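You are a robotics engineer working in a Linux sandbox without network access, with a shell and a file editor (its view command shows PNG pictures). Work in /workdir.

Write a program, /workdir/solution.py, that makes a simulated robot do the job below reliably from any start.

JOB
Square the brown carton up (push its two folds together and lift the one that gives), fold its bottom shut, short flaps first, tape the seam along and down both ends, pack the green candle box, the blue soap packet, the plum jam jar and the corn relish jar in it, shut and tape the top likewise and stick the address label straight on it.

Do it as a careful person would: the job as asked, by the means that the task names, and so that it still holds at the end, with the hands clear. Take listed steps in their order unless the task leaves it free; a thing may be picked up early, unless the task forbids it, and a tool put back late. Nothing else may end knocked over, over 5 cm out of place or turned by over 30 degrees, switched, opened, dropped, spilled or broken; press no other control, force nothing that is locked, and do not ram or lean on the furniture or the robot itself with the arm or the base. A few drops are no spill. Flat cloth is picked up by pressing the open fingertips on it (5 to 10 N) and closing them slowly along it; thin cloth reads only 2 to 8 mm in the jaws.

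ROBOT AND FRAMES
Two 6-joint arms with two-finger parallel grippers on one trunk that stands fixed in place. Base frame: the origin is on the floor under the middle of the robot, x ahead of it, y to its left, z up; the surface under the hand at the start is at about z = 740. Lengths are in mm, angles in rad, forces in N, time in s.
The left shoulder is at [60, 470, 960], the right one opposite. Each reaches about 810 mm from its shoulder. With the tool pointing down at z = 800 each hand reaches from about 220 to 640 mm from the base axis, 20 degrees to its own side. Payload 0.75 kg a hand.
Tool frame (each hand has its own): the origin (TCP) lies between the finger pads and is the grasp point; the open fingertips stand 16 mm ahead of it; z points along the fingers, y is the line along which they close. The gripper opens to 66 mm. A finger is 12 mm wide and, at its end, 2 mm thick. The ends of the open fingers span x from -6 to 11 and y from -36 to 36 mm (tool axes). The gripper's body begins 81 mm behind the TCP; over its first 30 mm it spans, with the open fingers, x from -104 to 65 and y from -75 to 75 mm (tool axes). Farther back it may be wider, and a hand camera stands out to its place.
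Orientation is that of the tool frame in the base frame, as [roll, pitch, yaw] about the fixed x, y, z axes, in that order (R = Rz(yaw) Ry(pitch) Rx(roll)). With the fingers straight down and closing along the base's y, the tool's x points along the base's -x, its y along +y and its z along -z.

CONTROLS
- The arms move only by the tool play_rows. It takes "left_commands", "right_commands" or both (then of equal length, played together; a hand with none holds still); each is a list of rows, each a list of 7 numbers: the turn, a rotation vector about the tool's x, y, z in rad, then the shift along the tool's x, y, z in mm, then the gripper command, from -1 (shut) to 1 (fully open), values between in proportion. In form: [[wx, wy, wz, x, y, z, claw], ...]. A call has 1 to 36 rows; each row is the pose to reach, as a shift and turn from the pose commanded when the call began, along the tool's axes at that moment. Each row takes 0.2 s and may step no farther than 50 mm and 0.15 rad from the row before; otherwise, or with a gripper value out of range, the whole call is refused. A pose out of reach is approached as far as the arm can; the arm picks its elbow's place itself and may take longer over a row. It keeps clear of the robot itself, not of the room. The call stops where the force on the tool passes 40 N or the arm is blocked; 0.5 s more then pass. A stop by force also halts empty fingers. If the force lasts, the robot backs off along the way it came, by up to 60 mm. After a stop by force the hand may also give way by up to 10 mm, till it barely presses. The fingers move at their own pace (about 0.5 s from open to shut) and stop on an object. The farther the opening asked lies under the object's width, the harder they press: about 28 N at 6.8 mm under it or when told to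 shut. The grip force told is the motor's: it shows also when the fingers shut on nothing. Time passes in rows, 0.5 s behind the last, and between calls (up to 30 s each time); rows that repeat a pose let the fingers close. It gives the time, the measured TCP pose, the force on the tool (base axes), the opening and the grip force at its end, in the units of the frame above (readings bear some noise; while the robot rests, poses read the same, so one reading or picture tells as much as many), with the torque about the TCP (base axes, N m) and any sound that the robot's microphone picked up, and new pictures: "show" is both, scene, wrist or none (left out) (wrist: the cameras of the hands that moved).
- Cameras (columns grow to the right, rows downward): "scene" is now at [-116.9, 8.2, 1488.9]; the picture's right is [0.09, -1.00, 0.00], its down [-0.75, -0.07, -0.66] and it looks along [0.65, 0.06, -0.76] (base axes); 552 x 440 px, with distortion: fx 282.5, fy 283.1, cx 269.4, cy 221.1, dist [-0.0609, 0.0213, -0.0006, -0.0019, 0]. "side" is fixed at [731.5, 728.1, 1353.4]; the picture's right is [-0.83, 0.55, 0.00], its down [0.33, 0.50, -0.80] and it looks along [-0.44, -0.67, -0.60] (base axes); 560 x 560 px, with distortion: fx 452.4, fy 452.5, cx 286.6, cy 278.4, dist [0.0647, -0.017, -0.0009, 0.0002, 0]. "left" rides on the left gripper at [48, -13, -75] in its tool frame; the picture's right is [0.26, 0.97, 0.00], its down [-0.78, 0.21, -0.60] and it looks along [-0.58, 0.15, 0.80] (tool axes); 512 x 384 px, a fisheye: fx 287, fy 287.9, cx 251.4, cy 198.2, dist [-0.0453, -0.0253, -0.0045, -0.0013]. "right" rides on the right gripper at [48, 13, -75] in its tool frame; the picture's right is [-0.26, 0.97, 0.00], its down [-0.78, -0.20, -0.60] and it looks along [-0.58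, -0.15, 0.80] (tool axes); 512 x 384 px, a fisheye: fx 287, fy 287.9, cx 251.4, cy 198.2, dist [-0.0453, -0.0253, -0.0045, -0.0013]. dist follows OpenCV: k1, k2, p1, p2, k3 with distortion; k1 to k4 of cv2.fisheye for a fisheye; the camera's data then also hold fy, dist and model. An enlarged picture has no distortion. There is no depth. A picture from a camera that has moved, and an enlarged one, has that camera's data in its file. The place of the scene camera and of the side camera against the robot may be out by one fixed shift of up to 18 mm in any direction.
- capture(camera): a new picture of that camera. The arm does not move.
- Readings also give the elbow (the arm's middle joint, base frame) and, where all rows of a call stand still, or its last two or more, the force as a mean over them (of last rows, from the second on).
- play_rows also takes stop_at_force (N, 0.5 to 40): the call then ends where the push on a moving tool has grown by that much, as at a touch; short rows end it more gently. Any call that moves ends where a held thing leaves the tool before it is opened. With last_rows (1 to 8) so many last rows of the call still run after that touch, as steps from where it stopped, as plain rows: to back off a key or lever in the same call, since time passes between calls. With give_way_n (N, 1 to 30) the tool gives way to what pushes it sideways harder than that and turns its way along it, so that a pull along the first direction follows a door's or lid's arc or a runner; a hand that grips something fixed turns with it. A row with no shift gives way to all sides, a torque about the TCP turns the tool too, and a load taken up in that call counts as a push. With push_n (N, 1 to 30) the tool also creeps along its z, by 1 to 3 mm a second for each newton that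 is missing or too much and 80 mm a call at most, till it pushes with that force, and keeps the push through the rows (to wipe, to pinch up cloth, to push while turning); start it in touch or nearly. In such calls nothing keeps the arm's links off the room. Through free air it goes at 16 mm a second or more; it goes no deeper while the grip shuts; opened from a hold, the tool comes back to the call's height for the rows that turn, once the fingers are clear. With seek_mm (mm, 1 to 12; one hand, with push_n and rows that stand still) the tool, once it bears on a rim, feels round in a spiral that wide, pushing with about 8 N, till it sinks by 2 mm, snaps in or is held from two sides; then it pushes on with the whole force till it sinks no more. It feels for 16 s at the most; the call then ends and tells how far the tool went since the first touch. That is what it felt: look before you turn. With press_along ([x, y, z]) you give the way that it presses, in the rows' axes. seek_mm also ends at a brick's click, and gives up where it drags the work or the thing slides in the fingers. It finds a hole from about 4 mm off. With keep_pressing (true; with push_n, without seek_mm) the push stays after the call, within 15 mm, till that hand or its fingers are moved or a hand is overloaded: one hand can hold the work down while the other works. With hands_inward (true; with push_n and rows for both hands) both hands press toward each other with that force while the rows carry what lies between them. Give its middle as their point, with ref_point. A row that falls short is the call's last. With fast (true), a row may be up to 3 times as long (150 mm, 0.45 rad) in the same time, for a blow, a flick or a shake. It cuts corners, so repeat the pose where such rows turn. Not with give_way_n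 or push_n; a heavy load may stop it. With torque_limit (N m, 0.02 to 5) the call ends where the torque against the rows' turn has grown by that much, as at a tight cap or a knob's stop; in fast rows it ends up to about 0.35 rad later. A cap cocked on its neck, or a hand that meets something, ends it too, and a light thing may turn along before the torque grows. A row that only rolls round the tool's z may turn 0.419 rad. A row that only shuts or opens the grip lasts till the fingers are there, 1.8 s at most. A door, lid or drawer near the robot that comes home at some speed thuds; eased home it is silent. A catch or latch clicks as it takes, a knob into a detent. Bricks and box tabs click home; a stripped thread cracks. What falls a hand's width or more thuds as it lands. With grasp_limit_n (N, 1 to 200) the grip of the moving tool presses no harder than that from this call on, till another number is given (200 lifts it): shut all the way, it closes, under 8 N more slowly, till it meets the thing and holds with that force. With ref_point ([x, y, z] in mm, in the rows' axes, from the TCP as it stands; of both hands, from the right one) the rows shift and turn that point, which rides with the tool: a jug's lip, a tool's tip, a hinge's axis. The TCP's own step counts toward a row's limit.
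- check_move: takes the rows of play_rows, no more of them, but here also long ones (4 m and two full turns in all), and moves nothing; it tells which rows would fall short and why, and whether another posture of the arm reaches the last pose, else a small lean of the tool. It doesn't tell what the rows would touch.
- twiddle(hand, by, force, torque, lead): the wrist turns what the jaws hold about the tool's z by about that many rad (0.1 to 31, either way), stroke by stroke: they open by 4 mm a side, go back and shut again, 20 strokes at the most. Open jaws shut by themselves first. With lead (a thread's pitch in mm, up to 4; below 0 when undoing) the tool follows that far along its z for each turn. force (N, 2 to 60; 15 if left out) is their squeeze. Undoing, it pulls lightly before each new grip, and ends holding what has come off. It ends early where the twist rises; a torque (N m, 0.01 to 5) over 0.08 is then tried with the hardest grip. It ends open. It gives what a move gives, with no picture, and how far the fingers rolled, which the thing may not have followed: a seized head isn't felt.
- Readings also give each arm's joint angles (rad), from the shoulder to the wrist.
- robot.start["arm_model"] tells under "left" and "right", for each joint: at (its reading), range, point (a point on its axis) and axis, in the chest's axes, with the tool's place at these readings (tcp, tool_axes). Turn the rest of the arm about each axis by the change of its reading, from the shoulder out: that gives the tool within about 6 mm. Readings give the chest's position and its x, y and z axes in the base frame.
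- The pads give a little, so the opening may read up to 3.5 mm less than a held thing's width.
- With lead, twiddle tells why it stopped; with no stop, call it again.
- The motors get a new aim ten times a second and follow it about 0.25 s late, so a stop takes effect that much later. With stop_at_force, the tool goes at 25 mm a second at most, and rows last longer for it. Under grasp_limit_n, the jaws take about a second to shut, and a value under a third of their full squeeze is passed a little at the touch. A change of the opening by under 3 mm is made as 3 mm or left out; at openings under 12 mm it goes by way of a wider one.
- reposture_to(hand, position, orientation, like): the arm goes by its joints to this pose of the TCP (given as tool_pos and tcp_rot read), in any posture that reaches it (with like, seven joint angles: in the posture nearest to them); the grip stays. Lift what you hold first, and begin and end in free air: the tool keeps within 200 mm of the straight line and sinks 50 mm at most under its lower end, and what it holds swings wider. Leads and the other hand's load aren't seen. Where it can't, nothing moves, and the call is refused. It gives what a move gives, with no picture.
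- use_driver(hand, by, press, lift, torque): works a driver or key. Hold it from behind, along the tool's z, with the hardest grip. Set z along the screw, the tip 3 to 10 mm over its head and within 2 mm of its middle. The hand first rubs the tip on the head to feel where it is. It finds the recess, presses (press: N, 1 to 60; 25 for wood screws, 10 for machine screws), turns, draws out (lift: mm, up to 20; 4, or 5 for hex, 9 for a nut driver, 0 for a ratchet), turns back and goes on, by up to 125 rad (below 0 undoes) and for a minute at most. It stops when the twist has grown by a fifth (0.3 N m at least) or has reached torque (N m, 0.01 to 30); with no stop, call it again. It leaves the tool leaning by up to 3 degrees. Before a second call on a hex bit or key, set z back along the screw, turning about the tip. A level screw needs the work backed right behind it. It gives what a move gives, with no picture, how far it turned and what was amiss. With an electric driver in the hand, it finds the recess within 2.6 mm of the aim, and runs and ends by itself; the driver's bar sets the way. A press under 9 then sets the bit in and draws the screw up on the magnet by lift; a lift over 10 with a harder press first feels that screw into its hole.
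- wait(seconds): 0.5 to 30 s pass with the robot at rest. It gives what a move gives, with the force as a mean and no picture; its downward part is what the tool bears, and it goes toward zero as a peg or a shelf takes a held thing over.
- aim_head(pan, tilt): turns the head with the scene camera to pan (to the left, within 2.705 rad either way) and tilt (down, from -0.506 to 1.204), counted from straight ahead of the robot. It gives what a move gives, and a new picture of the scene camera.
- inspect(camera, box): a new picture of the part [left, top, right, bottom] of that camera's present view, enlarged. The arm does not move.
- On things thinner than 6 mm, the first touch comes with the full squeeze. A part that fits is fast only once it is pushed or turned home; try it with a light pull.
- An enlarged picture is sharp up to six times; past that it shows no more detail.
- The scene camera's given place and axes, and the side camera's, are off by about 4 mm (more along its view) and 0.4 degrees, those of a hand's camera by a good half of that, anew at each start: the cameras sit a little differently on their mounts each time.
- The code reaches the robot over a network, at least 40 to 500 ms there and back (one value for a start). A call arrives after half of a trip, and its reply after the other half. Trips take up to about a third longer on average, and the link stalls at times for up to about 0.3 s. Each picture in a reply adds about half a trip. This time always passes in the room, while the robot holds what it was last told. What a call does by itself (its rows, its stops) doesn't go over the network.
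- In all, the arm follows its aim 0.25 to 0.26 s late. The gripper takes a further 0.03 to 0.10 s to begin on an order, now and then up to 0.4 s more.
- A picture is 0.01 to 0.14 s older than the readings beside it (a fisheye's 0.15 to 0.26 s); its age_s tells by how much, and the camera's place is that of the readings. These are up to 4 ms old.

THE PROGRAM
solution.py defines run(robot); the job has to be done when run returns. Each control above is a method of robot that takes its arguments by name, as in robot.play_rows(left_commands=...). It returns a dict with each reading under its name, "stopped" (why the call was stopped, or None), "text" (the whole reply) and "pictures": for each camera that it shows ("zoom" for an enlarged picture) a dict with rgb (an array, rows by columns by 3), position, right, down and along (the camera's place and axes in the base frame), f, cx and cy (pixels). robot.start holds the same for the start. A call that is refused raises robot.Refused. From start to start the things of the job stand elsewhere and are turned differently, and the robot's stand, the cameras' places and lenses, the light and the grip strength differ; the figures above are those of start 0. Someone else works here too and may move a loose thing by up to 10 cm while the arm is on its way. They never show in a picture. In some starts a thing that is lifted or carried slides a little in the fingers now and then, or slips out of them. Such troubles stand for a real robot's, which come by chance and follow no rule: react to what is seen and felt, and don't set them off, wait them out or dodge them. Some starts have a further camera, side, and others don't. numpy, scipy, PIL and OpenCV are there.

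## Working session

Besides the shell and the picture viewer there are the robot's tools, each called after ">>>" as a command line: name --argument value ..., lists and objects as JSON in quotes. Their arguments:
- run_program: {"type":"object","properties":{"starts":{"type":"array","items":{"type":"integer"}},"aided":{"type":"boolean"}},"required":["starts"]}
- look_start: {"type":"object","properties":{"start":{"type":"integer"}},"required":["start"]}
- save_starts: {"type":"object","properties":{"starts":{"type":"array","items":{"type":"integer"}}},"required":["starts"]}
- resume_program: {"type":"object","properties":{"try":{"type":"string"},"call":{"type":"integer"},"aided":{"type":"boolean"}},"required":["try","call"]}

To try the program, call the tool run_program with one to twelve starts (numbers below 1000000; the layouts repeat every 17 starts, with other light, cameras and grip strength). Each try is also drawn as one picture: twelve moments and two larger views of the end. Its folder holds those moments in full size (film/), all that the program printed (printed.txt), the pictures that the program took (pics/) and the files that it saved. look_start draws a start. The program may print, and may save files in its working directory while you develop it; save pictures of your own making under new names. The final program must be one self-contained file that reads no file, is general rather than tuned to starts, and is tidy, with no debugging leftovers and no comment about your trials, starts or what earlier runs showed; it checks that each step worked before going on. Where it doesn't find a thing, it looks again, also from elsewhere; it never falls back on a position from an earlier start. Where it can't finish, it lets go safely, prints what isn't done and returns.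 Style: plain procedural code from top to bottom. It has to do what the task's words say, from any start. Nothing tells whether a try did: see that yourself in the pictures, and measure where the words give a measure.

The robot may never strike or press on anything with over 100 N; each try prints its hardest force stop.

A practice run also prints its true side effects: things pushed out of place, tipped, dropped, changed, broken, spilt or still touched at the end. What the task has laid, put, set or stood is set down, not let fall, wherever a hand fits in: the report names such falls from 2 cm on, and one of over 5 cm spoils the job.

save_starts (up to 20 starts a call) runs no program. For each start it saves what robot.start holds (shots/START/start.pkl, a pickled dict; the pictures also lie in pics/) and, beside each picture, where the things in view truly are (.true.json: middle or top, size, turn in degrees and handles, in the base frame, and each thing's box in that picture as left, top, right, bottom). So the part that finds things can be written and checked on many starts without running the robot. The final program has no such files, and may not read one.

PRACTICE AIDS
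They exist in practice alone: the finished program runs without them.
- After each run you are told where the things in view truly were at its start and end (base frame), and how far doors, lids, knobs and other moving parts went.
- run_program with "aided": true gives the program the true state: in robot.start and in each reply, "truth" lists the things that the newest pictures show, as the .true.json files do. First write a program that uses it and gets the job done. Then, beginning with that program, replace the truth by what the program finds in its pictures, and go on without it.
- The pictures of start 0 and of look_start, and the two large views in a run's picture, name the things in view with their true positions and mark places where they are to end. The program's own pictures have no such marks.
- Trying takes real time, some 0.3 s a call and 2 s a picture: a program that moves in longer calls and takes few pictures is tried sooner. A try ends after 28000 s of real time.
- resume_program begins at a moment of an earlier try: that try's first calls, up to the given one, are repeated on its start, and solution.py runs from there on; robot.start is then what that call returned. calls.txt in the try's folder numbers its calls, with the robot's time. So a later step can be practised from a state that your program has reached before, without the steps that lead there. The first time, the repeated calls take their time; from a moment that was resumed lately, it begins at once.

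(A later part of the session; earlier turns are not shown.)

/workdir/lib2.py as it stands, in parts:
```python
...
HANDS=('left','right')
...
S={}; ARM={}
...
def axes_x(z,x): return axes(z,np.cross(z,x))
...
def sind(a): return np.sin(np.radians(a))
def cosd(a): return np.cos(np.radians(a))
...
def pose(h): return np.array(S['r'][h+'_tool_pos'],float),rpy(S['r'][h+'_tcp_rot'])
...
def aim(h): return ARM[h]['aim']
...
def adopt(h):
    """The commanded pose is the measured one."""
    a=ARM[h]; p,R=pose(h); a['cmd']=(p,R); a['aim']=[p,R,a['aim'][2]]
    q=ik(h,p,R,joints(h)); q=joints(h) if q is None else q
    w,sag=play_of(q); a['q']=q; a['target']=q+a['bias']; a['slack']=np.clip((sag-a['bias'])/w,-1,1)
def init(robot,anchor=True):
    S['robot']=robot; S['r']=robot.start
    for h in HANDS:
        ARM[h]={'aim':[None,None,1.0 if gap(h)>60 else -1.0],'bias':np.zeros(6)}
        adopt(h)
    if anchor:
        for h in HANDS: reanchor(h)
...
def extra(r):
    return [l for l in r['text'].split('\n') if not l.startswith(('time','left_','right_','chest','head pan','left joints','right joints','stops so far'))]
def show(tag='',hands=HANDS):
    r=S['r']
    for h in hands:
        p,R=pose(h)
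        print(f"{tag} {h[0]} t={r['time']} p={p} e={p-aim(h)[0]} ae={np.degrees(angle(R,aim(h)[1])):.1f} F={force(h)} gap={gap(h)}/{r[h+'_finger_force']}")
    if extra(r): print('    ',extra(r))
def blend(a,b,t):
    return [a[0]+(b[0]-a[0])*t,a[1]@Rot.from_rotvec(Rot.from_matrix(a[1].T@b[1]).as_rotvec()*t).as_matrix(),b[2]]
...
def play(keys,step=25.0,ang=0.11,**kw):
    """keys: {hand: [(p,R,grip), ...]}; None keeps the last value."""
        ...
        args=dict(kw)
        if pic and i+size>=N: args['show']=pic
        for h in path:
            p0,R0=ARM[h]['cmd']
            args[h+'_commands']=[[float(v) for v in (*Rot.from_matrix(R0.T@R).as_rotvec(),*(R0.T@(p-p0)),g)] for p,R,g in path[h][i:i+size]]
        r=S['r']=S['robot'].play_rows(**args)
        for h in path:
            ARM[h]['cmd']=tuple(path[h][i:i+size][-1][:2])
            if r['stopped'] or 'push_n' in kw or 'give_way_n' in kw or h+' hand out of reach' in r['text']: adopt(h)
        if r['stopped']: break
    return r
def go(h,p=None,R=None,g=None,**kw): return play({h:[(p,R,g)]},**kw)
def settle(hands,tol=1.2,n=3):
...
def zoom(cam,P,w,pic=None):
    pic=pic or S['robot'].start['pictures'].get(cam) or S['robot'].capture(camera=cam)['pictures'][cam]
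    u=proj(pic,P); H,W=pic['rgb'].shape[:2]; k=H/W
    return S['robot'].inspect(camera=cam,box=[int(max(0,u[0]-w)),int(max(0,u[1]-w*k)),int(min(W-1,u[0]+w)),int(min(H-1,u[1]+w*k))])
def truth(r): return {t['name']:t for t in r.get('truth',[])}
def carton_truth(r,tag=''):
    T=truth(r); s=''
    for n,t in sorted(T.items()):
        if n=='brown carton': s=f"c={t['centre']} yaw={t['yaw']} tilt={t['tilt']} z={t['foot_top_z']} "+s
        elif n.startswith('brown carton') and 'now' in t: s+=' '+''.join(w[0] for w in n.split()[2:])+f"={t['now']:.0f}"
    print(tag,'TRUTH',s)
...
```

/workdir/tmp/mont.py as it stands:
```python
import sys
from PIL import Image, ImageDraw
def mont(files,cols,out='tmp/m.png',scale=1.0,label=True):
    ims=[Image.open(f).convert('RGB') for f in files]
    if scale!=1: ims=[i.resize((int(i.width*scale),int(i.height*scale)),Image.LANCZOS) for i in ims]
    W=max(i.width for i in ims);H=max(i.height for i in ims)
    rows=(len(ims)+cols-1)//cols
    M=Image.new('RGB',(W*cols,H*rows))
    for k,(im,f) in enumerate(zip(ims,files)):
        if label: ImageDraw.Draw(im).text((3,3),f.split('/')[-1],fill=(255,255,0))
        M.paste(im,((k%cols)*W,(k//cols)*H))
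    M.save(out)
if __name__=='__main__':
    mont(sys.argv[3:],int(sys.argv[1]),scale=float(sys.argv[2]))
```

>>> run_program --starts '[3]' --aided true

```text
start 3: the program ran to its end; ended at 19 s after 20 calls; force stops 0; side effects: farm carton back is still touched; farm carton left is still touched; picture: runs/011_start3/film.png
truly, at the start (base frame, mm): brown carton middle [415.0, 5.0, 742.0], turned -90.0 degrees; green candle box middle [415.0, 325.0, 760.0], turned 98.0 degrees; brown carton inside top [370.0, 5.0, 828.0], turned -90.0 degrees; blue soap packet middle [410.0, 198.0, 755.0], turned -4.0 degrees; plum jam jar middle [311.0, 368.0, 773.0], turned 159.0 degrees; corn relish jar middle [305.0, 205.0, 773.0], turned -90.0 degrees; address label middle [495.0, -400.0, 815.0], turned -90.0 degrees; red tape gun middle [550.0, 306.0, 769.0], turned -82.0 degrees; brown carton front bottom flap middle [321.0, 5.0, 742.0], turned to 0.0 degrees (shut 90.0, open 0.0); brown carton left bottom flap middle [325.0, 40.0, 749.0], turned to 0.0 degrees (shut 90.0, open 0.0); brown carton back bottom flap middle [321.0, -165.0, 752.0], turned to 0.0 degrees (shut 90.0, open 0.0); brown carton left wall middle [415.0, 40.0, 749.0], turned to 2.0 degrees (shut 90.0, open 0.0); brown carton back wall middle [415.0, -165.0, 752.0], turned to 178.0 degrees (shut 90.0, open 0.0); brown carton left top flap middle [505.0, 40.0, 749.0], turned to 0.0 degrees (shut 90.0, open 0.0); brown carton front top flap middle [509.0, 5.0, 742.0], turned to 0.0 degrees (shut 90.0, open 0.0); brown carton back top flap middle [509.0, -165.0, 752.0], turned to 0.0 degrees (shut 90.0, open 0.0)
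truly, at the end (base frame, mm): brown carton middle [420.0, 11.0, 749.0], turned -91.0 degrees; green candle box middle [415.0, 325.0, 760.0], turned 98.0 degrees; brown carton inside top [375.0, 16.0, 836.0], turned -91.0 degrees; blue soap packet middle [410.0, 198.0, 755.0], turned -4.0 degrees; plum jam jar middle [311.0, 368.0, 773.0], turned 159.0 degrees; corn relish jar middle [305.0, 205.0, 773.0], turned -90.0 degrees; address label middle [495.0, -400.0, 815.0], turned -90.0 degrees; brown carton left wall middle [420.0, 46.0, 754.0], turned to 2.1 degrees (shut 90.0, open 0.0); brown carton right wall middle [418.0, -194.0, 765.0], turned to 2.0 degrees (shut 90.0, open 0.0); brown carton left bottom flap middle [330.0, 47.0, 754.0], turned to 0.0 degrees (shut 90.0, open 0.0); brown carton left top flap middle [510.0, 45.0, 754.0], turned to 0.0 degrees (shut 90.0, open 0.0); brown carton back wall middle [418.0, -158.0, 769.0], turned to 178.0 degrees (shut 90.0, open 0.0); brown carton right bottom flap middle [328.0, -193.0, 765.0], turned to -0.0 degrees (shut 90.0, open 0.0); brown carton front bottom flap middle [326.0, 12.0, 749.0], turned to 0.0 degrees (shut 90.0, open 0.0); brown carton front top flap middle [514.0, 10.0, 749.0], turned to 0.0 degrees (shut 90.0, open 0.0); brown carton back top flap middle [512.0, -159.0, 769.0], turned to 0.0 degrees (shut 90.0, open 0.0)
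truly, parts that move: brown carton front bottom flap turns from 90 (shut) to 0 (open) degrees: 0 at the start, 0 to 0 on the way, 0 at the end; brown carton left bottom flap turns from 90 (shut) to 0 (open) degrees: 0 at the start, 0 to 0 on the way, 0 at the end; brown carton back bottom flap turns from 90 (shut) to 0 (open) degrees: 0 at the start, 0 to 0 on the way, 0 at the end; brown carton left wall turns from 90 (shut) to 0 (open) degrees: 2 at the start, 2 to 2.1 on the way, 2.1 at the end; brown carton back wall turns from 90 (shut) to 0 (open) degrees: 178 at the start, 178 to 178 on the way, 178 at the end; brown carton left top flap turns from 90 (shut) to 0 (open) degrees: 0 at the start, 0 to 0 on the way, 0 at the end; brown carton front top flap turns from 90 (shut) to 0 (open) degrees: 0 at the start, 0 to 0 on the way, 0 at the end; brown carton back top flap turns from 90 (shut) to 0 (open) degrees: 0 at the start, 0 to 0 on the way, 0 at the end
 e=[0.2 0.  0.5] ae=0.5 F=[ 4.2 -5.5 -2.4] gap=0.0/18.4
settled r t=8.7 p=[ 418.  -299.7  776.4] e=[3.  0.4 0.7] ae=0.6 F=[-3.9 -1.7  1.5] gap=0.0/17.0
low l t=9.7 p=[414.2 137.6 760.2] e=[-0.8  0.6  0.7] ae=0.5 F=[ 0.7 -0.5  1.7] gap=0.0/19.1
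low r t=9.7 p=[ 420.3 -298.8  759.6] e=[5.3 1.3 1.9] ae=1.1 F=[0.  0.8 0.1] gap=0.0/17.2
d=3 l t=10.8 p=[413.6 129.2 760.2] e=[-1.4 -0.8  0.7] ae=0.5 F=[-4.3  5.1  1.9] gap=0.0/18.5
d=3 r t=10.8 p=[ 416.5 -292.3  757.9] e=[1.5 0.8 0.2] ae=0.3 F=[-4.3 -1.   1.4] gap=0.0/17.3
d=0 l t=11.8 p=[413.7 127.8 761. ] e=[-1.3  0.8  1.5] ae=0.7 F=[-3.8  5.5  1.9] gap=0.0/18.6
d=0 r t=11.8 p=[ 416.1 -290.8  757.9] e=[ 1.1 -0.7  0.2] ae=0.4 F=[-4.6 -4.3  3.1] gap=0.0/16.8
d=-3 l t=12.7 p=[414.9 127.7 760.7] e=[-0.1  3.7  1.2] ae=0.5 F=[-5.7  8.9  4. ] gap=0.0/18.7
d=-3 r t=12.7 p=[ 415.9 -290.8  757.8] e=[ 0.9 -3.7  0.1] ae=0.4 F=[-5.2 -7.6  4.2] gap=0.0/16.8
d=-6 l t=13.5 p=[415.8 127.7 760.6] e=[0.8 6.7 1.1] ae=0.6 F=[-6.9 13.1  5.8] gap=0.0/18.9
d=-6 r t=13.5 p=[ 416.2 -290.8  757.8] e=[ 1.2 -6.7  0.1] ae=0.6 F=[-6.  -9.   4.7] gap=0.0/17.3
lift l t=15.0 p=[416.2 127.8 760.6] e=[1.2 6.8 1.1] ae=0.7 F=[-4.5 11.9  4.6] gap=0.0/18.4
lift r t=15.0 p=[ 416.5 -289.2  785.2] e=[ 1.5 -6.1 -0.5] ae=0.6 F=[-0.4 -7.8 -3.2] gap=0.0/17.2
sq10 l t=15.8 p=[416.3 127.9 760.6] e=[1.3 6.9 1.1] ae=0.7 F=[-6.6 12.8  5. ] gap=0.0/18.7
sq10 r t=15.8 p=[ 417.2 -289.2  784.6] e=[ 2.2 -9.1 -1.1] ae=0.7 F=[ -2.8 -12.1   2.5] gap=0.0/17.6
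 TRUTH c=[418.0, 6.0, 749.0] yaw=-90.0 tilt=4 z=[740.0, 759.0]  bbf=0 btf=0 bw=178 fbf=0 ftf=0 lbf=0 ltf=0 lw=2
sq14 l t=16.9 p=[416.7 128.2 760.6] e=[1.7 7.2 1.1] ae=0.8 F=[-6.7 13.4  5.1] gap=0.0/19.0
sq14 r t=16.9 p=[ 417.1 -289.   783.4] e=[  2.1 -12.9  -2.3] ae=0.8 F=[ -5.2 -13.8   2.4] gap=0.0/17.2
 TRUTH c=[418.0, 7.0, 749.0] yaw=-90.0 tilt=4 z=[740.0, 758.0]  bbf=0 btf=0 bw=178 fbf=0 ftf=0 lbf=0 ltf=0 lw=2
sq18 l t=18.0 p=[417.4 129.7 760.6] e=[2.4 8.7 1.1] ae=1.0 F=[-5.9 13.8  6.9] gap=0.0/18.6
sq18 r t=18.0 p=[ 418.7 -287.5  783.1] e=[  3.7 -15.4  -2.6] ae=1.2 F=[ -4.2 -17.9   1.3] gap=0.0/17.0
 TRUTH c=[419.0, 8.0, 749.0] yaw=-90.0 tilt=3 z=[740.0, 758.0]  bbf=0 btf=0 bw=178 fbf=0 ftf=0 lbf=0 ltf=0 lw=2
sq22 l t=19.1 p=[419.4 132.2 760.4] e=[ 4.4 11.2  0.9] ae=1.2 F=[-5.  15.9  8.8] gap=0.0/18.7
sq22 r t=19.1 p=[ 418.6 -285.   783. ] e=[  3.6 -16.9  -2.7] ae=1.3 F=[ -3.8 -17.5   1.5] gap=0.0/17.5
 TRUTH c=[420.0, 11.0, 749.0] yaw=-91.0 tilt=3 z=[740.0, 758.0]  bbf=0 btf=0 bw=178 fbf=0 ftf=0 lbf=0 ltf=0 lw=2
```

```bash
cd /workdir; head -c 1200 runs/011_start3/printed.txt; python3 tmp/mont.py 2 0.8 runs/011_start3/pics/*zoom.png
```

```text
anch l t=1.7 p=[ 409.8  270.1 1028.3] e=[ 0.   0.  -0.1] ae=0.0 F=[ 1.  -0.7  0.5] gap=65.9/0.1
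anch r t=1.7 p=[ 285.3  -51.6 1057.3] e=[0. 0. 0.] ae=0.0 F=[-0.5  0.4  1.4] gap=65.9/0.0
above l t=6.1 p=[409.8 139.1 769.4] e=[-5.2  2.1 -6.6] ae=0.8 F=[ 1.3 -1.1  1.3] gap=0.0/18.8
above r t=6.1 p=[ 412.3 -302.3  769.2] e=[-2.7 -2.2 -6.5] ae=1.0 F=[0.8 0.7 1.3] gap=0.0/17.6
settled l t=8.7 p=[415.2 137.  776.5] e=[0.2 0.  0.5] ae=0.5 F=[ 4.2 -5.5 -2.4] gap=0.0/18.4
settled r t=8.7 p=[ 418.  -299.7  776.4] e=[3.  0.4 0.7] ae=0.6 F=[-3.9 -1.7  1.5] gap=0.0/17.0
low l t=9.7 p=[414.2 137.6 760.2] e=[-0.8  0.6  0.7] ae=0.5 F=[ 0.7 -0.5  1.7] gap=0.0/19.1
low r t=9.7 p=[ 420.3 -298.8  759.6] e=[5.3 1.3 1.9] ae=1.1 F=[0.  0.8 0.1] gap=0.0/17.2
d=3 l t=10.8 p=[413.6 129.2 760.2] e=[-1.4 -0.8  0.7] ae=0.5 F=[-4.3  5.1  1.9] gap=0.0/18.5
d=3 r t=10.8 p=[ 416.5 -292.3  757.9] e=[1.5 0.8 0.2] ae=0.3 F=[-4.3 -1.   1.4] gap=0.0/17.3
d=0 l t=11.8 p=[413.7 127.8 761. ] e=[-1.3  0.8  1.5] ae=0.7 F=[-3.8  5.5  1.9] gap=0.0/18.6
d=0 r t=11.8 p=[ 416.1 -290.8  757.9] e=[ 1.1 -0.7  0.2] ae=0.4 F=[-4.6 -4.3  3.1] gap=0.0/16.8
d=-3 l t=12.7 p=[414.9 127.7 760.7] e=[-0.1  3.7  1.2] ae=0.5 F=[-5.7  8.9  4. ] 
```

View /workdir/tmp/m.png

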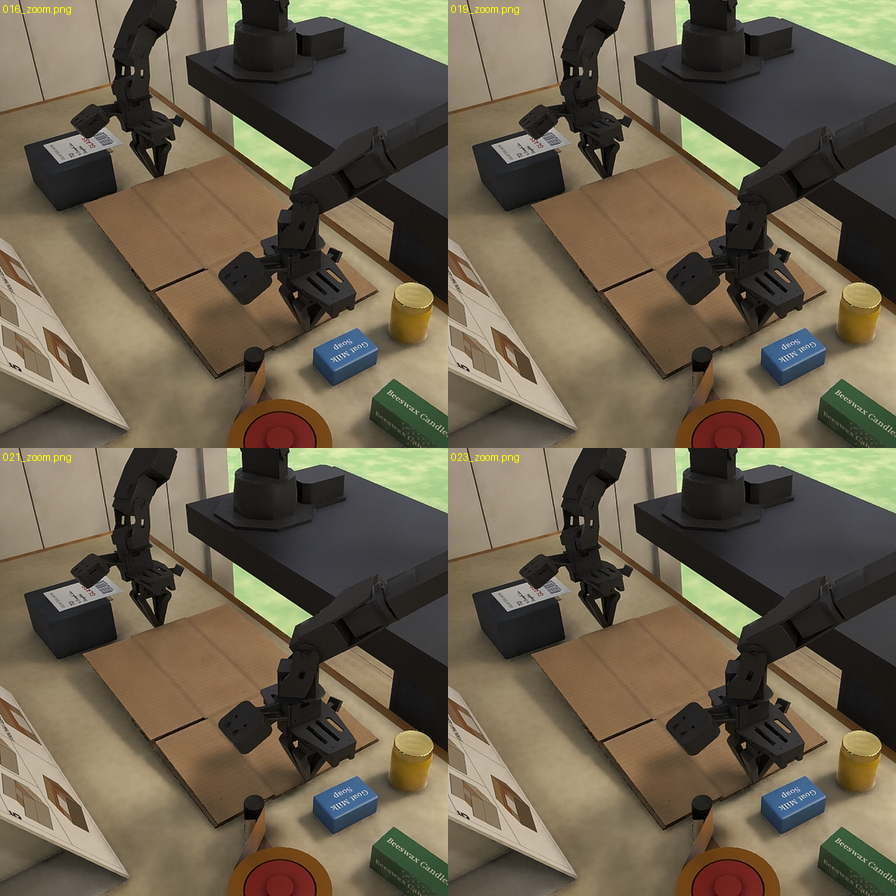

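```bash
cd /workdir; cat lib2.py > solution.py; cat >> solution.py <<'E'
def edge(P,R): return P-R@[11,0,16]
def run(robot):
    init(robot,anchor=False); T=truth(robot.start)
    c=np.array(T['brown carton']['centre']); yaw=np.radians(T['brown carton']['yaw'])
    u=-np.array([np.cos(yaw),np.sin(yaw),0]); a=np.cross(u,Z)   # u: to the left, a: away
    L=c+121*u-15*a; Rr=c-291*u-15*a; L[2]=Rr[2]=740
    RL=axes_x(-Z-0.4*u,-u); RR=axes_x(-Z+0.4*u,u)
    play({'left':[(edge(L+10*u+Z*150,RL),RL,-1),(edge(L+10*u+Z*20,RL),)],'right':[(edge(Rr-10*u+Z*150,RR),RR,-1),(edge(Rr-10*u+Z*20,RR),)]}); show('above')
    settle(HANDS); show('settled')
    zs={}
    for h in HANDS:
        go(h,aim(h)[0]-25*Z,step=3,stop_at_force=5); show('touch',[h]); zs[h]=pose(h)[0][2]
    def at(h,P,R,dz):
        p=edge(P,R); p[2]=zs[h]+dz; return (p,R)
    play({'left':[at('left',L+10*u,RL,0.5)],'right':[at('right',Rr-10*u,RR,5.5)]}); show('up')
    for d in (0,-5):
        play({'left':[at('left',L+d*u,RL,0.5)],'right':[at('right',Rr-d*u,RR,5.5)]},step=5); show(f'd={d}')
    zoom('side',L,30); zoom('side',Rr,30)
    for d in (7,12,17,22,27):
        play({'left':[at('left',L-d*u,RL,0.5)],'right':[at('right',Rr+d*u,RR,25)]},step=5); show(f'd={d}')
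        carton_truth(zoom('side',c-85*u+Z*50,170))
        if S['r']['stopped']: break
E
```

```text
(no output)
```

>>> run_program --starts '[3]' --aided true

```text
start 3: the program ran to its end; ended at 21 s after 20 calls; force stops 0; side effects: farm carton left is still touched; picture: runs/012_start3/film.png
truly, at the start (base frame, mm): brown carton middle [415.0, 5.0, 742.0], turned -90.0 degrees; green candle box middle [415.0, 325.0, 760.0], turned 98.0 degrees; brown carton inside top [370.0, 5.0, 828.0], turned -90.0 degrees; blue soap packet middle [410.0, 198.0, 755.0], turned -4.0 degrees; plum jam jar middle [311.0, 368.0, 773.0], turned 159.0 degrees; corn relish jar middle [305.0, 205.0, 773.0], turned -90.0 degrees; address label middle [495.0, -400.0, 815.0], turned -90.0 degrees; red tape gun middle [550.0, 306.0, 769.0], turned -82.0 degrees; brown carton front bottom flap middle [321.0, 5.0, 742.0], turned to 0.0 degrees (shut 90.0, open 0.0); brown carton left bottom flap middle [325.0, 40.0, 749.0], turned to 0.0 degrees (shut 90.0, open 0.0); brown carton back bottom flap middle [321.0, -165.0, 752.0], turned to 0.0 degrees (shut 90.0, open 0.0); brown carton left wall middle [415.0, 40.0, 749.0], turned to 2.0 degrees (shut 90.0, open 0.0); brown carton back wall middle [415.0, -165.0, 752.0], turned to 178.0 degrees (shut 90.0, open 0.0); brown carton left top flap middle [505.0, 40.0, 749.0], turned to 0.0 degrees (shut 90.0, open 0.0); brown carton front top flap middle [509.0, 5.0, 742.0], turned to 0.0 degrees (shut 90.0, open 0.0); brown carton back top flap middle [509.0, -165.0, 752.0], turned to 0.0 degrees (shut 90.0, open 0.0)
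truly, at the end (base frame, mm): brown carton middle [417.0, -14.0, 742.0], turned -90.0 degrees; green candle box middle [415.0, 325.0, 760.0], turned 98.0 degrees; brown carton inside top [372.0, -14.0, 828.0], turned -90.0 degrees; blue soap packet middle [410.0, 198.0, 755.0], turned -4.0 degrees; plum jam jar middle [311.0, 368.0, 773.0], turned 159.0 degrees; corn relish jar middle [305.0, 205.0, 773.0], turned -90.0 degrees; address label middle [495.0, -400.0, 815.0], turned -90.0 degrees; brown carton left wall middle [417.0, 21.0, 749.0], turned to 2.0 degrees (shut 90.0, open 0.0); brown carton back wall middle [416.0, -184.0, 752.0], turned to 178.0 degrees (shut 90.0, open 0.0); brown carton left bottom flap middle [327.0, 21.0, 749.0], turned to 0.0 degrees (shut 90.0, open 0.0); brown carton back bottom flap middle [323.0, -184.0, 752.0], turned to 0.0 degrees (shut 90.0, open 0.0); brown carton left top flap middle [507.0, 21.0, 749.0], turned to 0.0 degrees (shut 90.0, open 0.0); brown carton back top flap middle [510.0, -184.0, 752.0], turned to 0.0 degrees (shut 90.0, open 0.0); brown carton front bottom flap middle [323.0, -14.0, 742.0], turned to 0.0 degrees (shut 90.0, open 0.0); brown carton front top flap middle [510.0, -14.0, 742.0], turned to 0.0 degrees (shut 90.0, open 0.0); label feeder middle [521.0, -400.0, 777.0], turned -90.0 degrees
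truly, parts that move: brown carton front bottom flap turns from 90 (shut) to 0 (open) degrees: 0 at the start, 0 to 0 on the way, 0 at the end; brown carton left bottom flap turns from 90 (shut) to 0 (open) degrees: 0 at the start, 0 to 0 on the way, 0 at the end; brown carton back bottom flap turns from 90 (shut) to 0 (open) degrees: 0 at the start, 0 to 0 on the way, 0 at the end; brown carton left wall turns from 90 (shut) to 0 (open) degrees: 2 at the start, 2 to 2 on the way, 2 at the end; brown carton back wall turns from 90 (shut) to 0 (open) degrees: 178 at the start, 178 to 178 on the way, 178 at the end; brown carton left top flap turns from 90 (shut) to 0 (open) degrees: 0 at the start, 0 to 0 on the way, 0 at the end; brown carton front top flap turns from 90 (shut) to 0 (open) degrees: 0 at the start, 0 to 0 on the way, 0 at the end; brown carton back top flap turns from 90 (shut) to 0 (open) degrees: 0 at the start, 0 to 0 on the way, 0 at the end
n row 6 (left hand): the force on the tool changed by as much as was asked; the commanded pose now lies on the row's line, as far along as the tool got"]
touch r t=11.3 p=[ 396.4 -313.3  756.5] e=[0. 0. 0.] ae=0.0 F=[-0.6 -3.3  7.1] gap=0.0/17.0
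     ["stopped in row 4 (right hand): the force on the tool changed by as much as was asked; the commanded pose now lies on the row's line, as far along as the tool got"]
up l t=12.3 p=[399.  153.2 760.9] e=[-1.   1.   2.2] ae=0.1 F=[ 4.2 -2.5 -3. ] gap=0.0/18.5
up r t=12.3 p=[ 397.9 -314.9  761.3] e=[-2.1 -2.7 -0.7] ae=1.2 F=[ 4.   0.6 -2.6] gap=0.0/17.0
d=0 l t=13.3 p=[399.5 142.  760.9] e=[-0.5 -0.2  2.2] ae=0.4 F=[-3.4  2.6  1.7] gap=0.0/18.8
d=0 r t=13.3 p=[ 400.6 -304.7  760.3] e=[ 0.6 -2.5 -1.7] ae=1.2 F=[-2.9 -1.6  2.3] gap=0.0/17.0
d=-5 l t=14.2 p=[399.8 138.3 761.3] e=[-0.2  1.1  2.6] ae=0.4 F=[-4.7  4.5  3.2] gap=0.0/18.5
d=-5 r t=14.2 p=[ 400.4 -300.5  761. ] e=[ 0.4 -3.3 -1. ] ae=1.2 F=[-3.2 -2.7  2.1] gap=0.0/17.2
d=7 l t=16.0 p=[400.5 135.1 761.6] e=[ 0.5 -0.1  2.9] ae=0.3 F=[-4.6  3.6  3.2] gap=0.0/18.5
d=7 r t=16.0 p=[ 400.1 -298.3  782.6] e=[ 0.1 -3.1  1.1] ae=1.0 F=[-0.4 -0.5 -3.4] gap=0.0/17.2
 TRUTH c=[415.0, 2.0, 742.0] yaw=-90.0 tilt=0 z=[740.0, 743.0]  bbf=0 btf=0 bw=178 fbf=0 ftf=0 lbf=0 ltf=0 lw=2
d=12 l t=17.1 p=[401.3 130.1 762.1] e=[ 1.3 -0.1  3.4] ae=0.2 F=[-3.6  3.8  2.8] gap=0.0/18.4
d=12 r t=17.1 p=[ 399.6 -294.3  781.1] e=[-0.4 -4.1 -0.4] ae=1.2 F=[-3.2 -1.3  1.7] gap=0.0/16.9
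 TRUTH c=[416.0, -2.0, 742.0] yaw=-90.0 tilt=0 z=[740.0, 743.0]  bbf=0 btf=0 bw=178 fbf=0 ftf=0 lbf=0 ltf=0 lw=2
d=17 l t=18.2 p=[401.9 124.9 762.5] e=[ 1.9 -0.3  3.8] ae=0.1 F=[-4.5  5.3  4.1] gap=0.0/18.4
d=17 r t=18.2 p=[ 398.6 -289.9  780.1] e=[-1.4 -4.7 -1.4] ae=1.3 F=[-2.8 -2.1  1.5] gap=0.0/16.9
 TRUTH c=[416.0, -6.0, 742.0] yaw=-90.0 tilt=0 z=[740.0, 743.0]  bbf=0 btf=0 bw=178 fbf=0 ftf=0 lbf=0 ltf=0 lw=2
d=22 l t=19.3 p=[401.  120.2 763. ] e=[1.  0.  4.3] ae=0.1 F=[-3.8  4.4  3.1] gap=0.0/18.2
d=22 r t=19.3 p=[ 398.9 -284.2  780.7] e=[-1.1 -4.  -0.8] ae=1.2 F=[-3.9 -1.5  0.4] gap=0.0/17.4
 TRUTH c=[416.0, -10.0, 742.0] yaw=-90.0 tilt=0 z=[740.0, 743.0]  bbf=0 btf=0 bw=178 fbf=0 ftf=0 lbf=0 ltf=0 lw=2
d=27 l t=20.3 p=[401.7 114.9 763.4] e=[ 1.7 -0.3  4.7] ae=0.2 F=[-3.6  5.5  2.9] gap=0.0/18.0
d=27 r t=20.3 p=[ 399.4 -279.4  780.2] e=[-0.6 -4.2 -1.3] ae=1.2 F=[-3.6 -1.3  1.6] gap=0.0/17.0
 TRUTH c=[417.0, -14.0, 742.0] yaw=-90.0 tilt=0 z=[740.0, 743.0]  bbf=0 btf=0 bw=178 fbf=0 ftf=0 lbf=0 ltf=0 lw=2
```

```bash
cd /workdir; head -c 1200 runs/012_start3/printed.txt; python3 tmp/mont.py 4 0.8 runs/012_start3/pics/*zoom.png
```

```text
above l t=4.8 p=[399.1 151.7 771.5] e=[-0.9 -0.5  0.7] ae=0.6 F=[ 2.  -0.3  1.7] gap=0.0/18.1
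above r t=4.8 p=[ 401.  -310.1  771. ] e=[1.  2.1 0.2] ae=1.2 F=[ 2.1 -0.1  1.1] gap=0.0/16.5
settled l t=6.8 p=[400.2 151.6 771. ] e=[ 0.2 -0.6  0.2] ae=0.4 F=[ 5.1 -2.3 -3.3] gap=0.0/18.1
settled r t=6.8 p=[ 399.8 -312.6  771.4] e=[-0.2 -0.4  0.6] ae=0.3 F=[ 3.   1.3 -3.3] gap=0.0/17.1
touch l t=9.3 p=[399.2 150.1 758.2] e=[0. 0. 0.] ae=0.0 F=[ 3.1 -3.7  1.9] gap=0.0/18.2
     ["stopped in row 6 (left hand): the force on the tool changed by as much as was asked; the commanded pose now lies on the row's line, as far along as the tool got"]
touch r t=11.3 p=[ 396.4 -313.3  756.5] e=[0. 0. 0.] ae=0.0 F=[-0.6 -3.3  7.1] gap=0.0/17.0
     ["stopped in row 4 (right hand): the force on the tool changed by as much as was asked; the commanded pose now lies on the row's line, as far along as the tool got"]
up l t=12.3 p=[399.  153.2 760.9] e=[-1.   1.   2.2] ae=0.1 F=[ 4.2 -2.5 -3. ] gap=0.0/18.5
up r t=12.3 p=[ 397.9 -314.9  761.3] e=[-2.1 -2.7 -0.7] ae=1.2 F=[ 4.   0.6 -2.6] gap=0.0/17.0
d=0 l t=13.3 p=[399.5 142.  760.9] e=[-0.5 -0.2  2.2] ae=0.4 F=[-3.4  2.6  1.7] gap=0.0/18.8
d=0 r t=13.3 p=[
```

View /workdir/tmp/m.png

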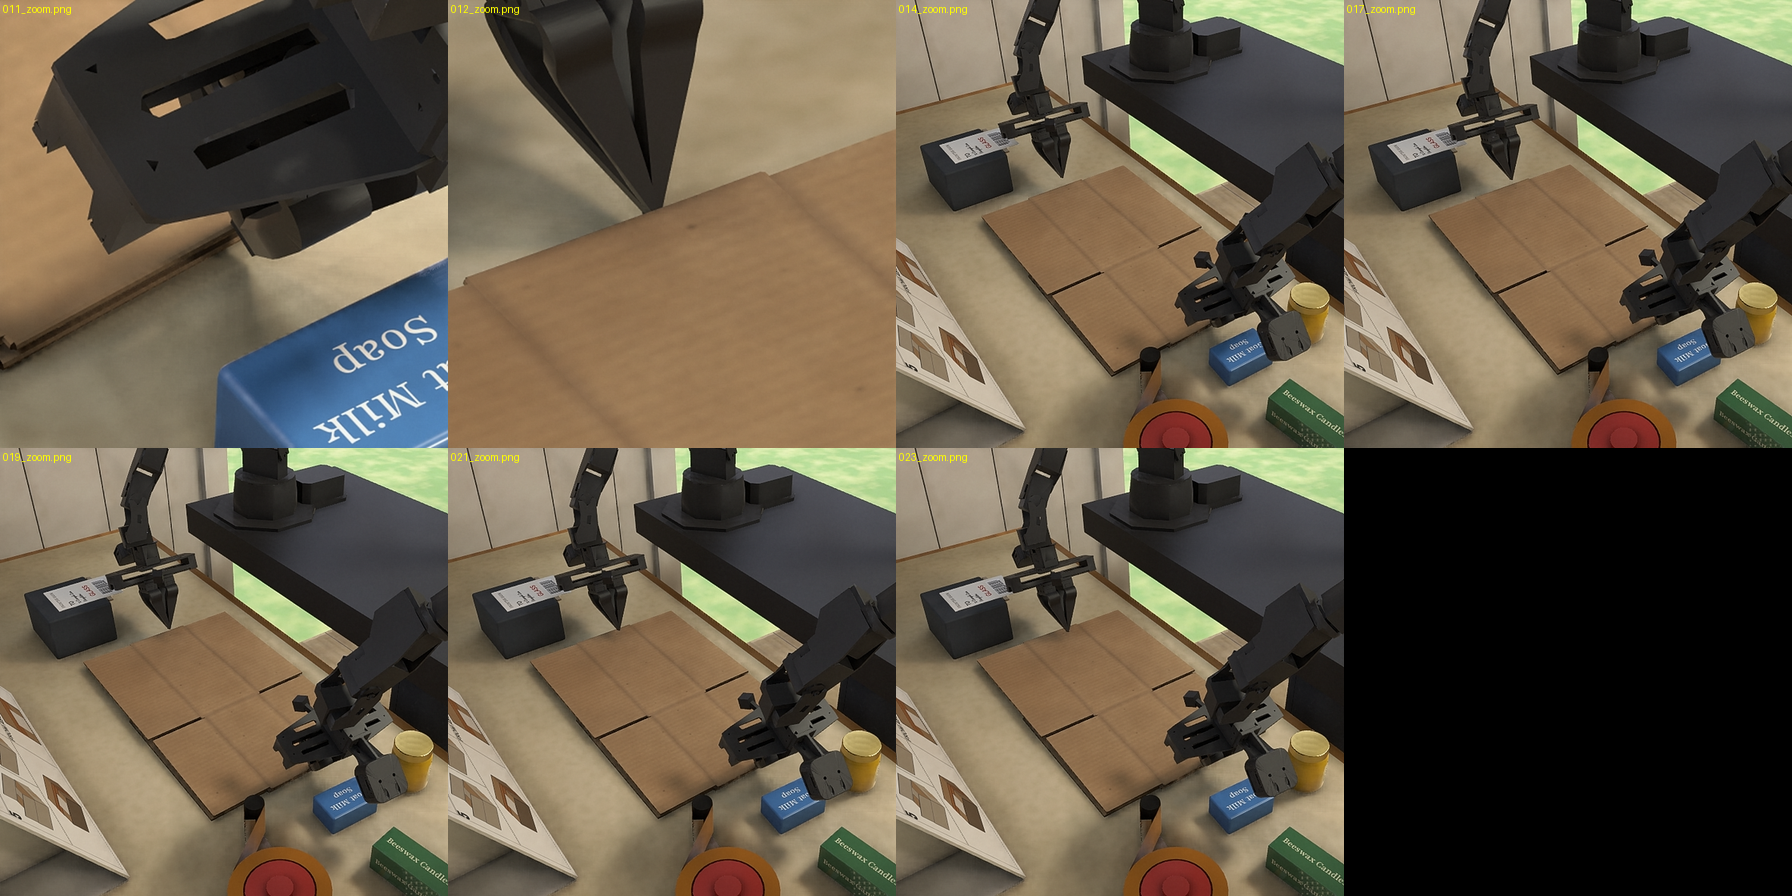

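```bash
cd /workdir; python3 - <<'E'
s=open('lib2.py').read()
s=s.replace("""            if r['stopped'] or 'push_n' in kw or 'give_way_n' in kw or h+' hand out of reach' in r['text']: adopt(h)
""","""            if r['stopped'] and "row's line" in r['stopped']:
                k=i+int(r['stopped'].split('row ')[1].split()[0].strip(':'))-1
                a,b=(path[h][k-1] if k else cmds[h][0]),path[h][k]
                d=b[0]-a[0]; t=(pose(h)[0]-a[0])@d/max(d@d,1e-6)
                slack=ARM[h]['slack']; adopt(h); ARM[h]['cmd']=(a[0]+t*d,blend(a,b,np.clip(t,0,1))[1])
            elif r['stopped'] or 'push_n' in kw or 'give_way_n' in kw or h+' hand out of reach' in r['text']: adopt(h)
""")
s=s.replace("if extra(r): print('    ',extra(r))","if extra(r): print('    ',[l[:110] for l in extra(r)[:1]])")
open('lib2.py','w').write(s)
E
cat lib2.py > solution.py; cat >> solution.py <<'E'
def edge(P,R): return P-R@[11,0,16]
def run(robot):
    init(robot,anchor=False); T=truth(robot.start)
    c=np.array(T['brown carton']['centre']); yaw=np.radians(T['brown carton']['yaw'])
    u=-np.array([np.cos(yaw),np.sin(yaw),0]); a=np.cross(u,Z)   # u: to the left, a: away
    L=c+121*u-15*a; Rr=c-291*u-15*a; L[2]=Rr[2]=740
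    RL=axes_x(-Z-0.4*u,-u); RR=axes_x(-Z+0.4*u,u)
    play({'left':[(edge(L+10*u+Z*150,RL),RL,-1),(edge(L+10*u+Z*20,RL),)],'right':[(edge(Rr-10*u+Z*150,RR),RR,-1),(edge(Rr-10*u+Z*20,RR),)]})
    settle(HANDS)
    zs={}
    for h in HANDS:
        go(h,aim(h)[0]-25*Z,step=3,stop_at_force=5); zs[h]=pose(h)[0][2]
    def at(h,P,R,dz):
        p=edge(P,R); p[2]=zs[h]+dz; return (p,R)
    print(zs)
    play({'left':[at('left',L+10*u,RL,0.5)],'right':[at('right',Rr-10*u,RR,5.5)]})
    for d in (-8,-14):
        play({'left':[at('left',L+d*u,RL,0.5)],'right':[at('right',Rr-d*u,RR,5.5)]},step=5); show(f'd={d}')
    zoom('side',Rr,30)
    for d in (15,20,25,30,35):
        play({'left':[at('left',L-d*u,RL,0.5)],'right':[at('right',Rr+d*u,RR,25)]},step=5); show(f'd={d}')
        carton_truth(zoom('side',c-85*u+Z*50,170))
        if S['r']['stopped']: break
E
```

```text
(no output)
```

>>> run_program --starts '[3]' --aided true

```text
start 3: the program ran to its end; ended at 22 s after 20 calls; force stops 1, the hardest at 41 N; side effects: farm carton is still touched; farm carton right is still touched; farm carton back is still touched; farm carton left is still touched; picture: runs/013_start3/film.png
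truly, at the start (base frame, mm): brown carton middle [415.0, 5.0, 742.0], turned -90.0 degrees; green candle box middle [415.0, 325.0, 760.0], turned 98.0 degrees; brown carton inside top [370.0, 5.0, 828.0], turned -90.0 degrees; blue soap packet middle [410.0, 198.0, 755.0], turned -4.0 degrees; plum jam jar middle [311.0, 368.0, 773.0], turned 159.0 degrees; corn relish jar middle [305.0, 205.0, 773.0], turned -90.0 degrees; address label middle [495.0, -400.0, 815.0], turned -90.0 degrees; red tape gun middle [550.0, 306.0, 769.0], turned -82.0 degrees; brown carton front bottom flap middle [321.0, 5.0, 742.0], turned to 0.0 degrees (shut 90.0, open 0.0); brown carton left bottom flap middle [325.0, 40.0, 749.0], turned to 0.0 degrees (shut 90.0, open 0.0); brown carton back bottom flap middle [321.0, -165.0, 752.0], turned to 0.0 degrees (shut 90.0, open 0.0); brown carton left wall middle [415.0, 40.0, 749.0], turned to 2.0 degrees (shut 90.0, open 0.0); brown carton back wall middle [415.0, -165.0, 752.0], turned to 178.0 degrees (shut 90.0, open 0.0); brown carton left top flap middle [505.0, 40.0, 749.0], turned to 0.0 degrees (shut 90.0, open 0.0); brown carton front top flap middle [509.0, 5.0, 742.0], turned to 0.0 degrees (shut 90.0, open 0.0); brown carton back top flap middle [509.0, -165.0, 752.0], turned to 0.0 degrees (shut 90.0, open 0.0)
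truly, at the end (base frame, mm): brown carton middle [428.0, 5.0, 743.0], turned -90.0 degrees; green candle box middle [415.0, 325.0, 760.0], turned 98.0 degrees; brown carton inside top [384.0, 5.0, 830.0], turned -90.0 degrees; blue soap packet middle [410.0, 198.0, 755.0], turned -4.0 degrees; plum jam jar middle [311.0, 368.0, 773.0], turned 159.0 degrees; corn relish jar middle [305.0, 205.0, 773.0], turned -90.0 degrees; address label middle [495.0, -400.0, 815.0], turned -90.0 degrees; brown carton left wall middle [428.0, 40.0, 755.0], turned to 5.8 degrees (shut 90.0, open 0.0); brown carton left bottom flap middle [338.0, 40.0, 755.0], turned to 0.0 degrees (shut 90.0, open 0.0); brown carton right bottom flap middle [339.0, -201.0, 753.0], turned to -0.0 degrees (shut 90.0, open 0.0); brown carton back wall middle [429.0, -164.0, 765.0], turned to 174.2 degrees (shut 90.0, open 0.0); brown carton left top flap middle [518.0, 41.0, 755.0], turned to 0.0 degrees (shut 90.0, open 0.0); brown carton right top flap middle [519.0, -200.0, 752.0], turned to -0.0 degrees (shut 90.0, open 0.0); label feeder middle [521.0, -400.0, 777.0], turned -90.0 degrees; brown carton front bottom flap middle [334.0, 4.0, 743.0], turned to 0.0 degrees (shut 90.0, open 0.0); brown carton back bottom flap middle [335.0, -165.0, 765.0], turned to 0.0 degrees (shut 90.0, open 0.0)
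truly, parts that move: brown carton front bottom flap turns from 90 (shut) to 0 (open) degrees: 0 at the start, 0 to 0 on the way, 0 at the end; brown carton left bottom flap turns from 90 (shut) to 0 (open) degrees: 0 at the start, 0 to 0 on the way, 0 at the end; brown carton back bottom flap turns from 90 (shut) to 0 (open) degrees: 0 at the start, 0 to 0 on the way, 0 at the end; brown carton left wall turns from 90 (shut) to 0 (open) degrees: 2 at the start, 2 to 8.5 on the way, 5.8 at the end; brown carton back wall turns from 90 (shut) to 0 (open) degrees: 178 at the start, 171.5 to 178 on the way, 174.2 at the end; brown carton left top flap turns from 90 (shut) to 0 (open) degrees: 0 at the start, 0 to 0 on the way, 0 at the end; brown carton front top flap turns from 90 (shut) to 0 (open) degrees: 0 at the start, 0 to 0 on the way, 0 at the end; brown carton back top flap turns from 90 (shut) to 0 (open) degrees: 0 at the start, 0 to 0 on the way, 0 at the end
{'left': np.float64(758.1), 'right': np.float64(756.2)}
d=-8 l t=15.0 p=[399.5 141.9 758.5] e=[-0.5  7.7 -0.1] ae=0.6 F=[-5.2  9.4  2.1] gap=0.0/18.3
d=-8 r t=15.0 p=[ 406.3 -296.8  760.7] e=[ 6.3 -2.6 -1. ] ae=1.4 F=[-3.4 -7.7  2.4] gap=0.0/17.7
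d=-14 l t=16.0 p=[401.8 141.3 758.2] e=[ 1.8 13.1 -0.4] ae=1.0 F=[-6.1 16.3  6.1] gap=0.0/18.1
d=-14 r t=16.0 p=[ 408.  -297.3  760.9] e=[ 8.  -9.1 -0.8] ae=1.8 F=[ -4.3 -12.8   4.3] gap=0.0/17.3
d=15 l t=17.7 p=[403.  140.4 758.1] e=[ 3.  13.2 -0.5] ae=1.0 F=[-5.8 15.5  6.4] gap=0.0/18.8
d=15 r t=17.7 p=[ 406.1 -296.3  780. ] e=[ 6.1 -9.1 -1.2] ae=1.3 F=[ -1.1 -11.   -3.9] gap=0.0/17.5
 TRUTH c=[420.0, 6.0, 742.0] yaw=-89.0 tilt=0 z=[740.0, 744.0]  bbf=0 btf=0 bw=172 fbf=0 lbf=0 ltf=0 lw=8 rtf=-0
d=20 l t=18.7 p=[404.3 140.  758.2] e=[ 4.3 17.8 -0.4] ae=1.4 F=[-8.1 22.4 11.3] gap=0.0/18.1
d=20 r t=18.7 p=[ 408.6 -296.7  777.8] e=[  8.6 -14.5  -3.4] ae=1.9 F=[ -3.7 -19.9   2.9] gap=0.0/16.9
 TRUTH c=[421.0, 6.0, 742.0] yaw=-90.0 tilt=0 z=[740.0, 744.0]  bbf=0 btf=0 bw=172 fbf=0 lbf=0 ltf=0 lw=8 rtf=-0
d=25 l t=19.8 p=[406.4 139.4 758.2] e=[ 6.4 22.2 -0.4] ae=1.7 F=[-9.3 28.2 13.3] gap=0.0/18.1
d=25 r t=19.8 p=[ 410.3 -297.2  776.7] e=[ 10.3 -20.   -4.5] ae=2.3 F=[ -4.3 -25.4   3.4] gap=0.0/16.6
 TRUTH c=[423.0, 5.0, 742.0] yaw=-90.0 tilt=0 z=[740.0, 744.0]  bbf=0 btf=0 bw=173 fbf=0 lbf=0 ltf=0 lw=7 rtf=-0
d=30 l t=20.9 p=[408.6 138.8 758.3] e=[ 8.6 26.6 -0.3] ae=2.1 F=[-10.4  32.6  15.3] gap=0.0/18.4
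d=30 r t=20.9 p=[ 412.4 -297.7  775.8] e=[ 12.4 -25.5  -5.4] ae=2.8 F=[ -4.3 -30.3   4. ] gap=0.0/17.0
 TRUTH c=[425.0, 5.0, 742.0] yaw=-90.0 tilt=0 z=[740.0, 744.0]  bbf=0 btf=0 bw=173 fbf=0 lbf=0 ltf=0 lw=7 rtf=-0
d=35 l t=22.1 p=[411.9 139.  758.5] e=[0. 0. 0.] ae=0.0 F=[ 2.7 -1.1 -0.9] gap=0.0/0.1
d=35 r t=22.1 p=[ 415.6 -298.6  775.6] e=[0. 0. 0.] ae=0.0 F=[ 2.7 -1.3  0.1] gap=0.0/17.2
     ['stopped in row 1 (left hand): the force on the tool passed its limit at 41 N (the readings are from after the ']
 TRUTH c=[428.0, 5.0, 743.0] yaw=-90.0 tilt=0 z=[740.0, 745.0]  bbf=0 btf=0 bw=174 fbf=0 lbf=0 ltf=0 lw=6 rtf=-0
```

```bash
cd /workdir; python3 tmp/mont.py 3 0.8 runs/013_start3/pics/*zoom.png
```

```text
(no output)
```

View /workdir/tmp/m.png

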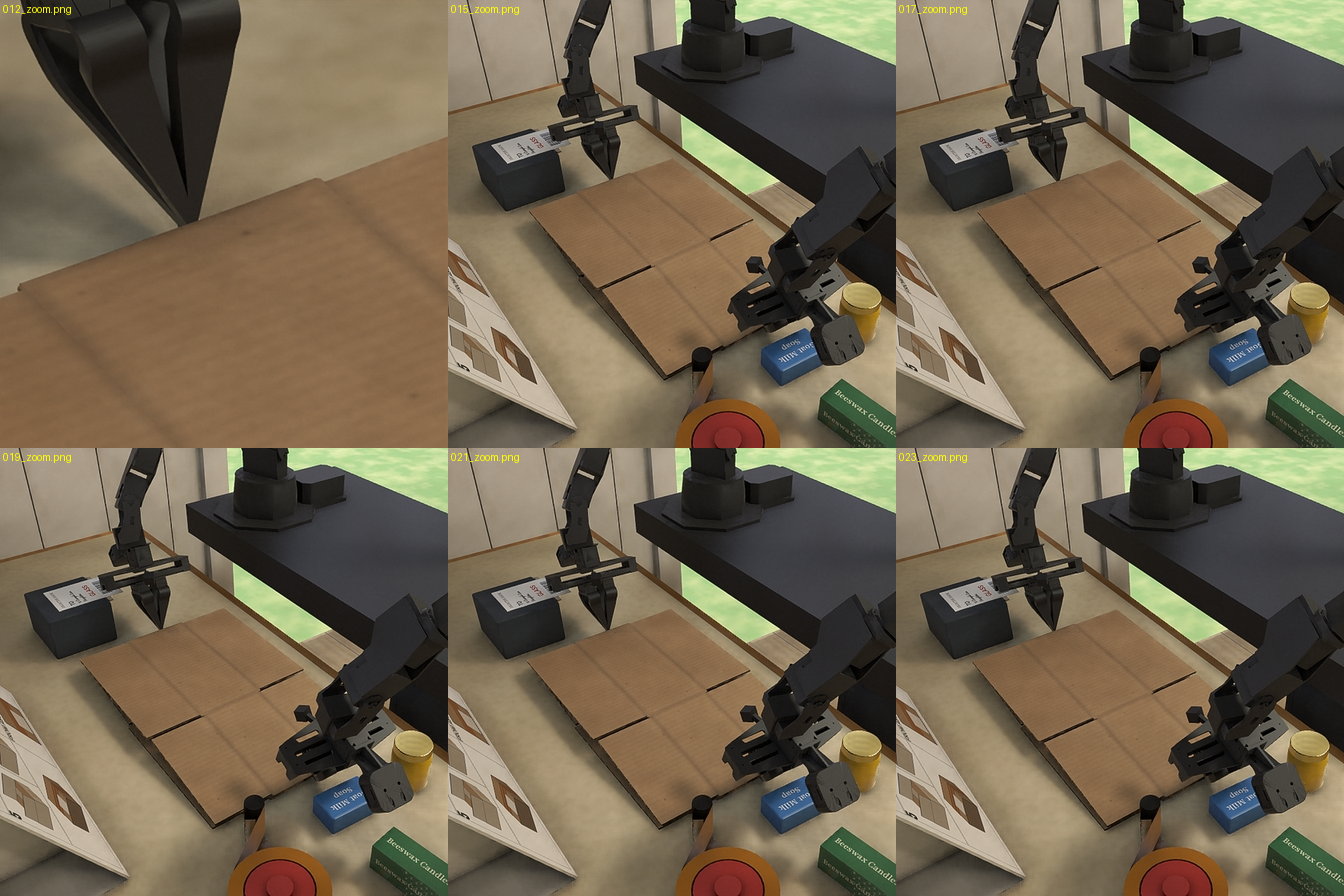

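```bash
cd /workdir
cat lib2.py > solution.py; cat >> solution.py <<'E'
def edge(P,R): return P-R@[11,0,16]
def run(robot):
    init(robot,anchor=False); T=truth(robot.start)
    c=np.array(T['brown carton']['centre']); yaw=np.radians(T['brown carton']['yaw'])
    u=-np.array([np.cos(yaw),np.sin(yaw),0]); a=np.cross(u,Z)   # u: to the left, a: away
    L=c+121*u-15*a; Rr=c-291*u-15*a; L[2]=Rr[2]=740
    lean=lambda t,s: axes_x(-Z*cosd(t)+s*u*sind(t),s*u)
    RL=lean(22,-1); RR=lean(22,1)
    play({'left':[(edge(L+10*u+Z*150,RL),RL,-1),(edge(L+10*u+Z*20,RL),)],'right':[(edge(Rr-10*u+Z*150,RR),RR,-1),(edge(Rr-10*u+Z*20,RR),)]})
    settle(HANDS)
    for h,P in (('left',L),('right',Rr)):
        go(h,aim(h)[0]-25*Z,step=3,stop_at_force=5); p,R=pose(h); P[2]=(p+R@[11,0,16])[2]
    print(L,Rr)
    play({'left':[(edge(L+10*u+Z*.5,RL),RL)],'right':[(edge(Rr-10*u+Z*5.5,RR),RR)]})
    d=14
    play({'left':[(edge(L-d*u+Z*.5,RL),RL)],'right':[(edge(Rr+d*u+Z*5.5,RR),RR)]},step=5); show(f'd={d}')
    def keys(t):
        s=170*(1-cosd(t)); k=np.clip((t-45)/45,0,1.3)
        RL=lean(22+14*k,-1); dd=d-4*min(1,t/45)
        return (edge(L-(dd+s)*u+Z*(0.5+2.7*k+1.5*min(1,t/30)),RL),RL),(edge(Rr+dd*u+Z*(170*sind(t)-0.4),RR),RR)
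    prev=2
    for th in (20,45,70,90,98):
        K=[keys(t) for t in np.linspace(prev,th,6)[1:]]; prev=th
        play({'left':[k[0] for k in K],'right':[k[1] for k in K]},step=12); show(f'th={th}')
        carton_truth(zoom('side',c-85*u+Z*50,190))
        if S['r']['stopped']: return
    for k in range(4):
        go('right',aim('right')[0]-u*30+Z*3,step=10); show('back',['right'])
        carton_truth(zoom('side',c-85*u+Z*50,190))
E
```

```text
(no output)
```

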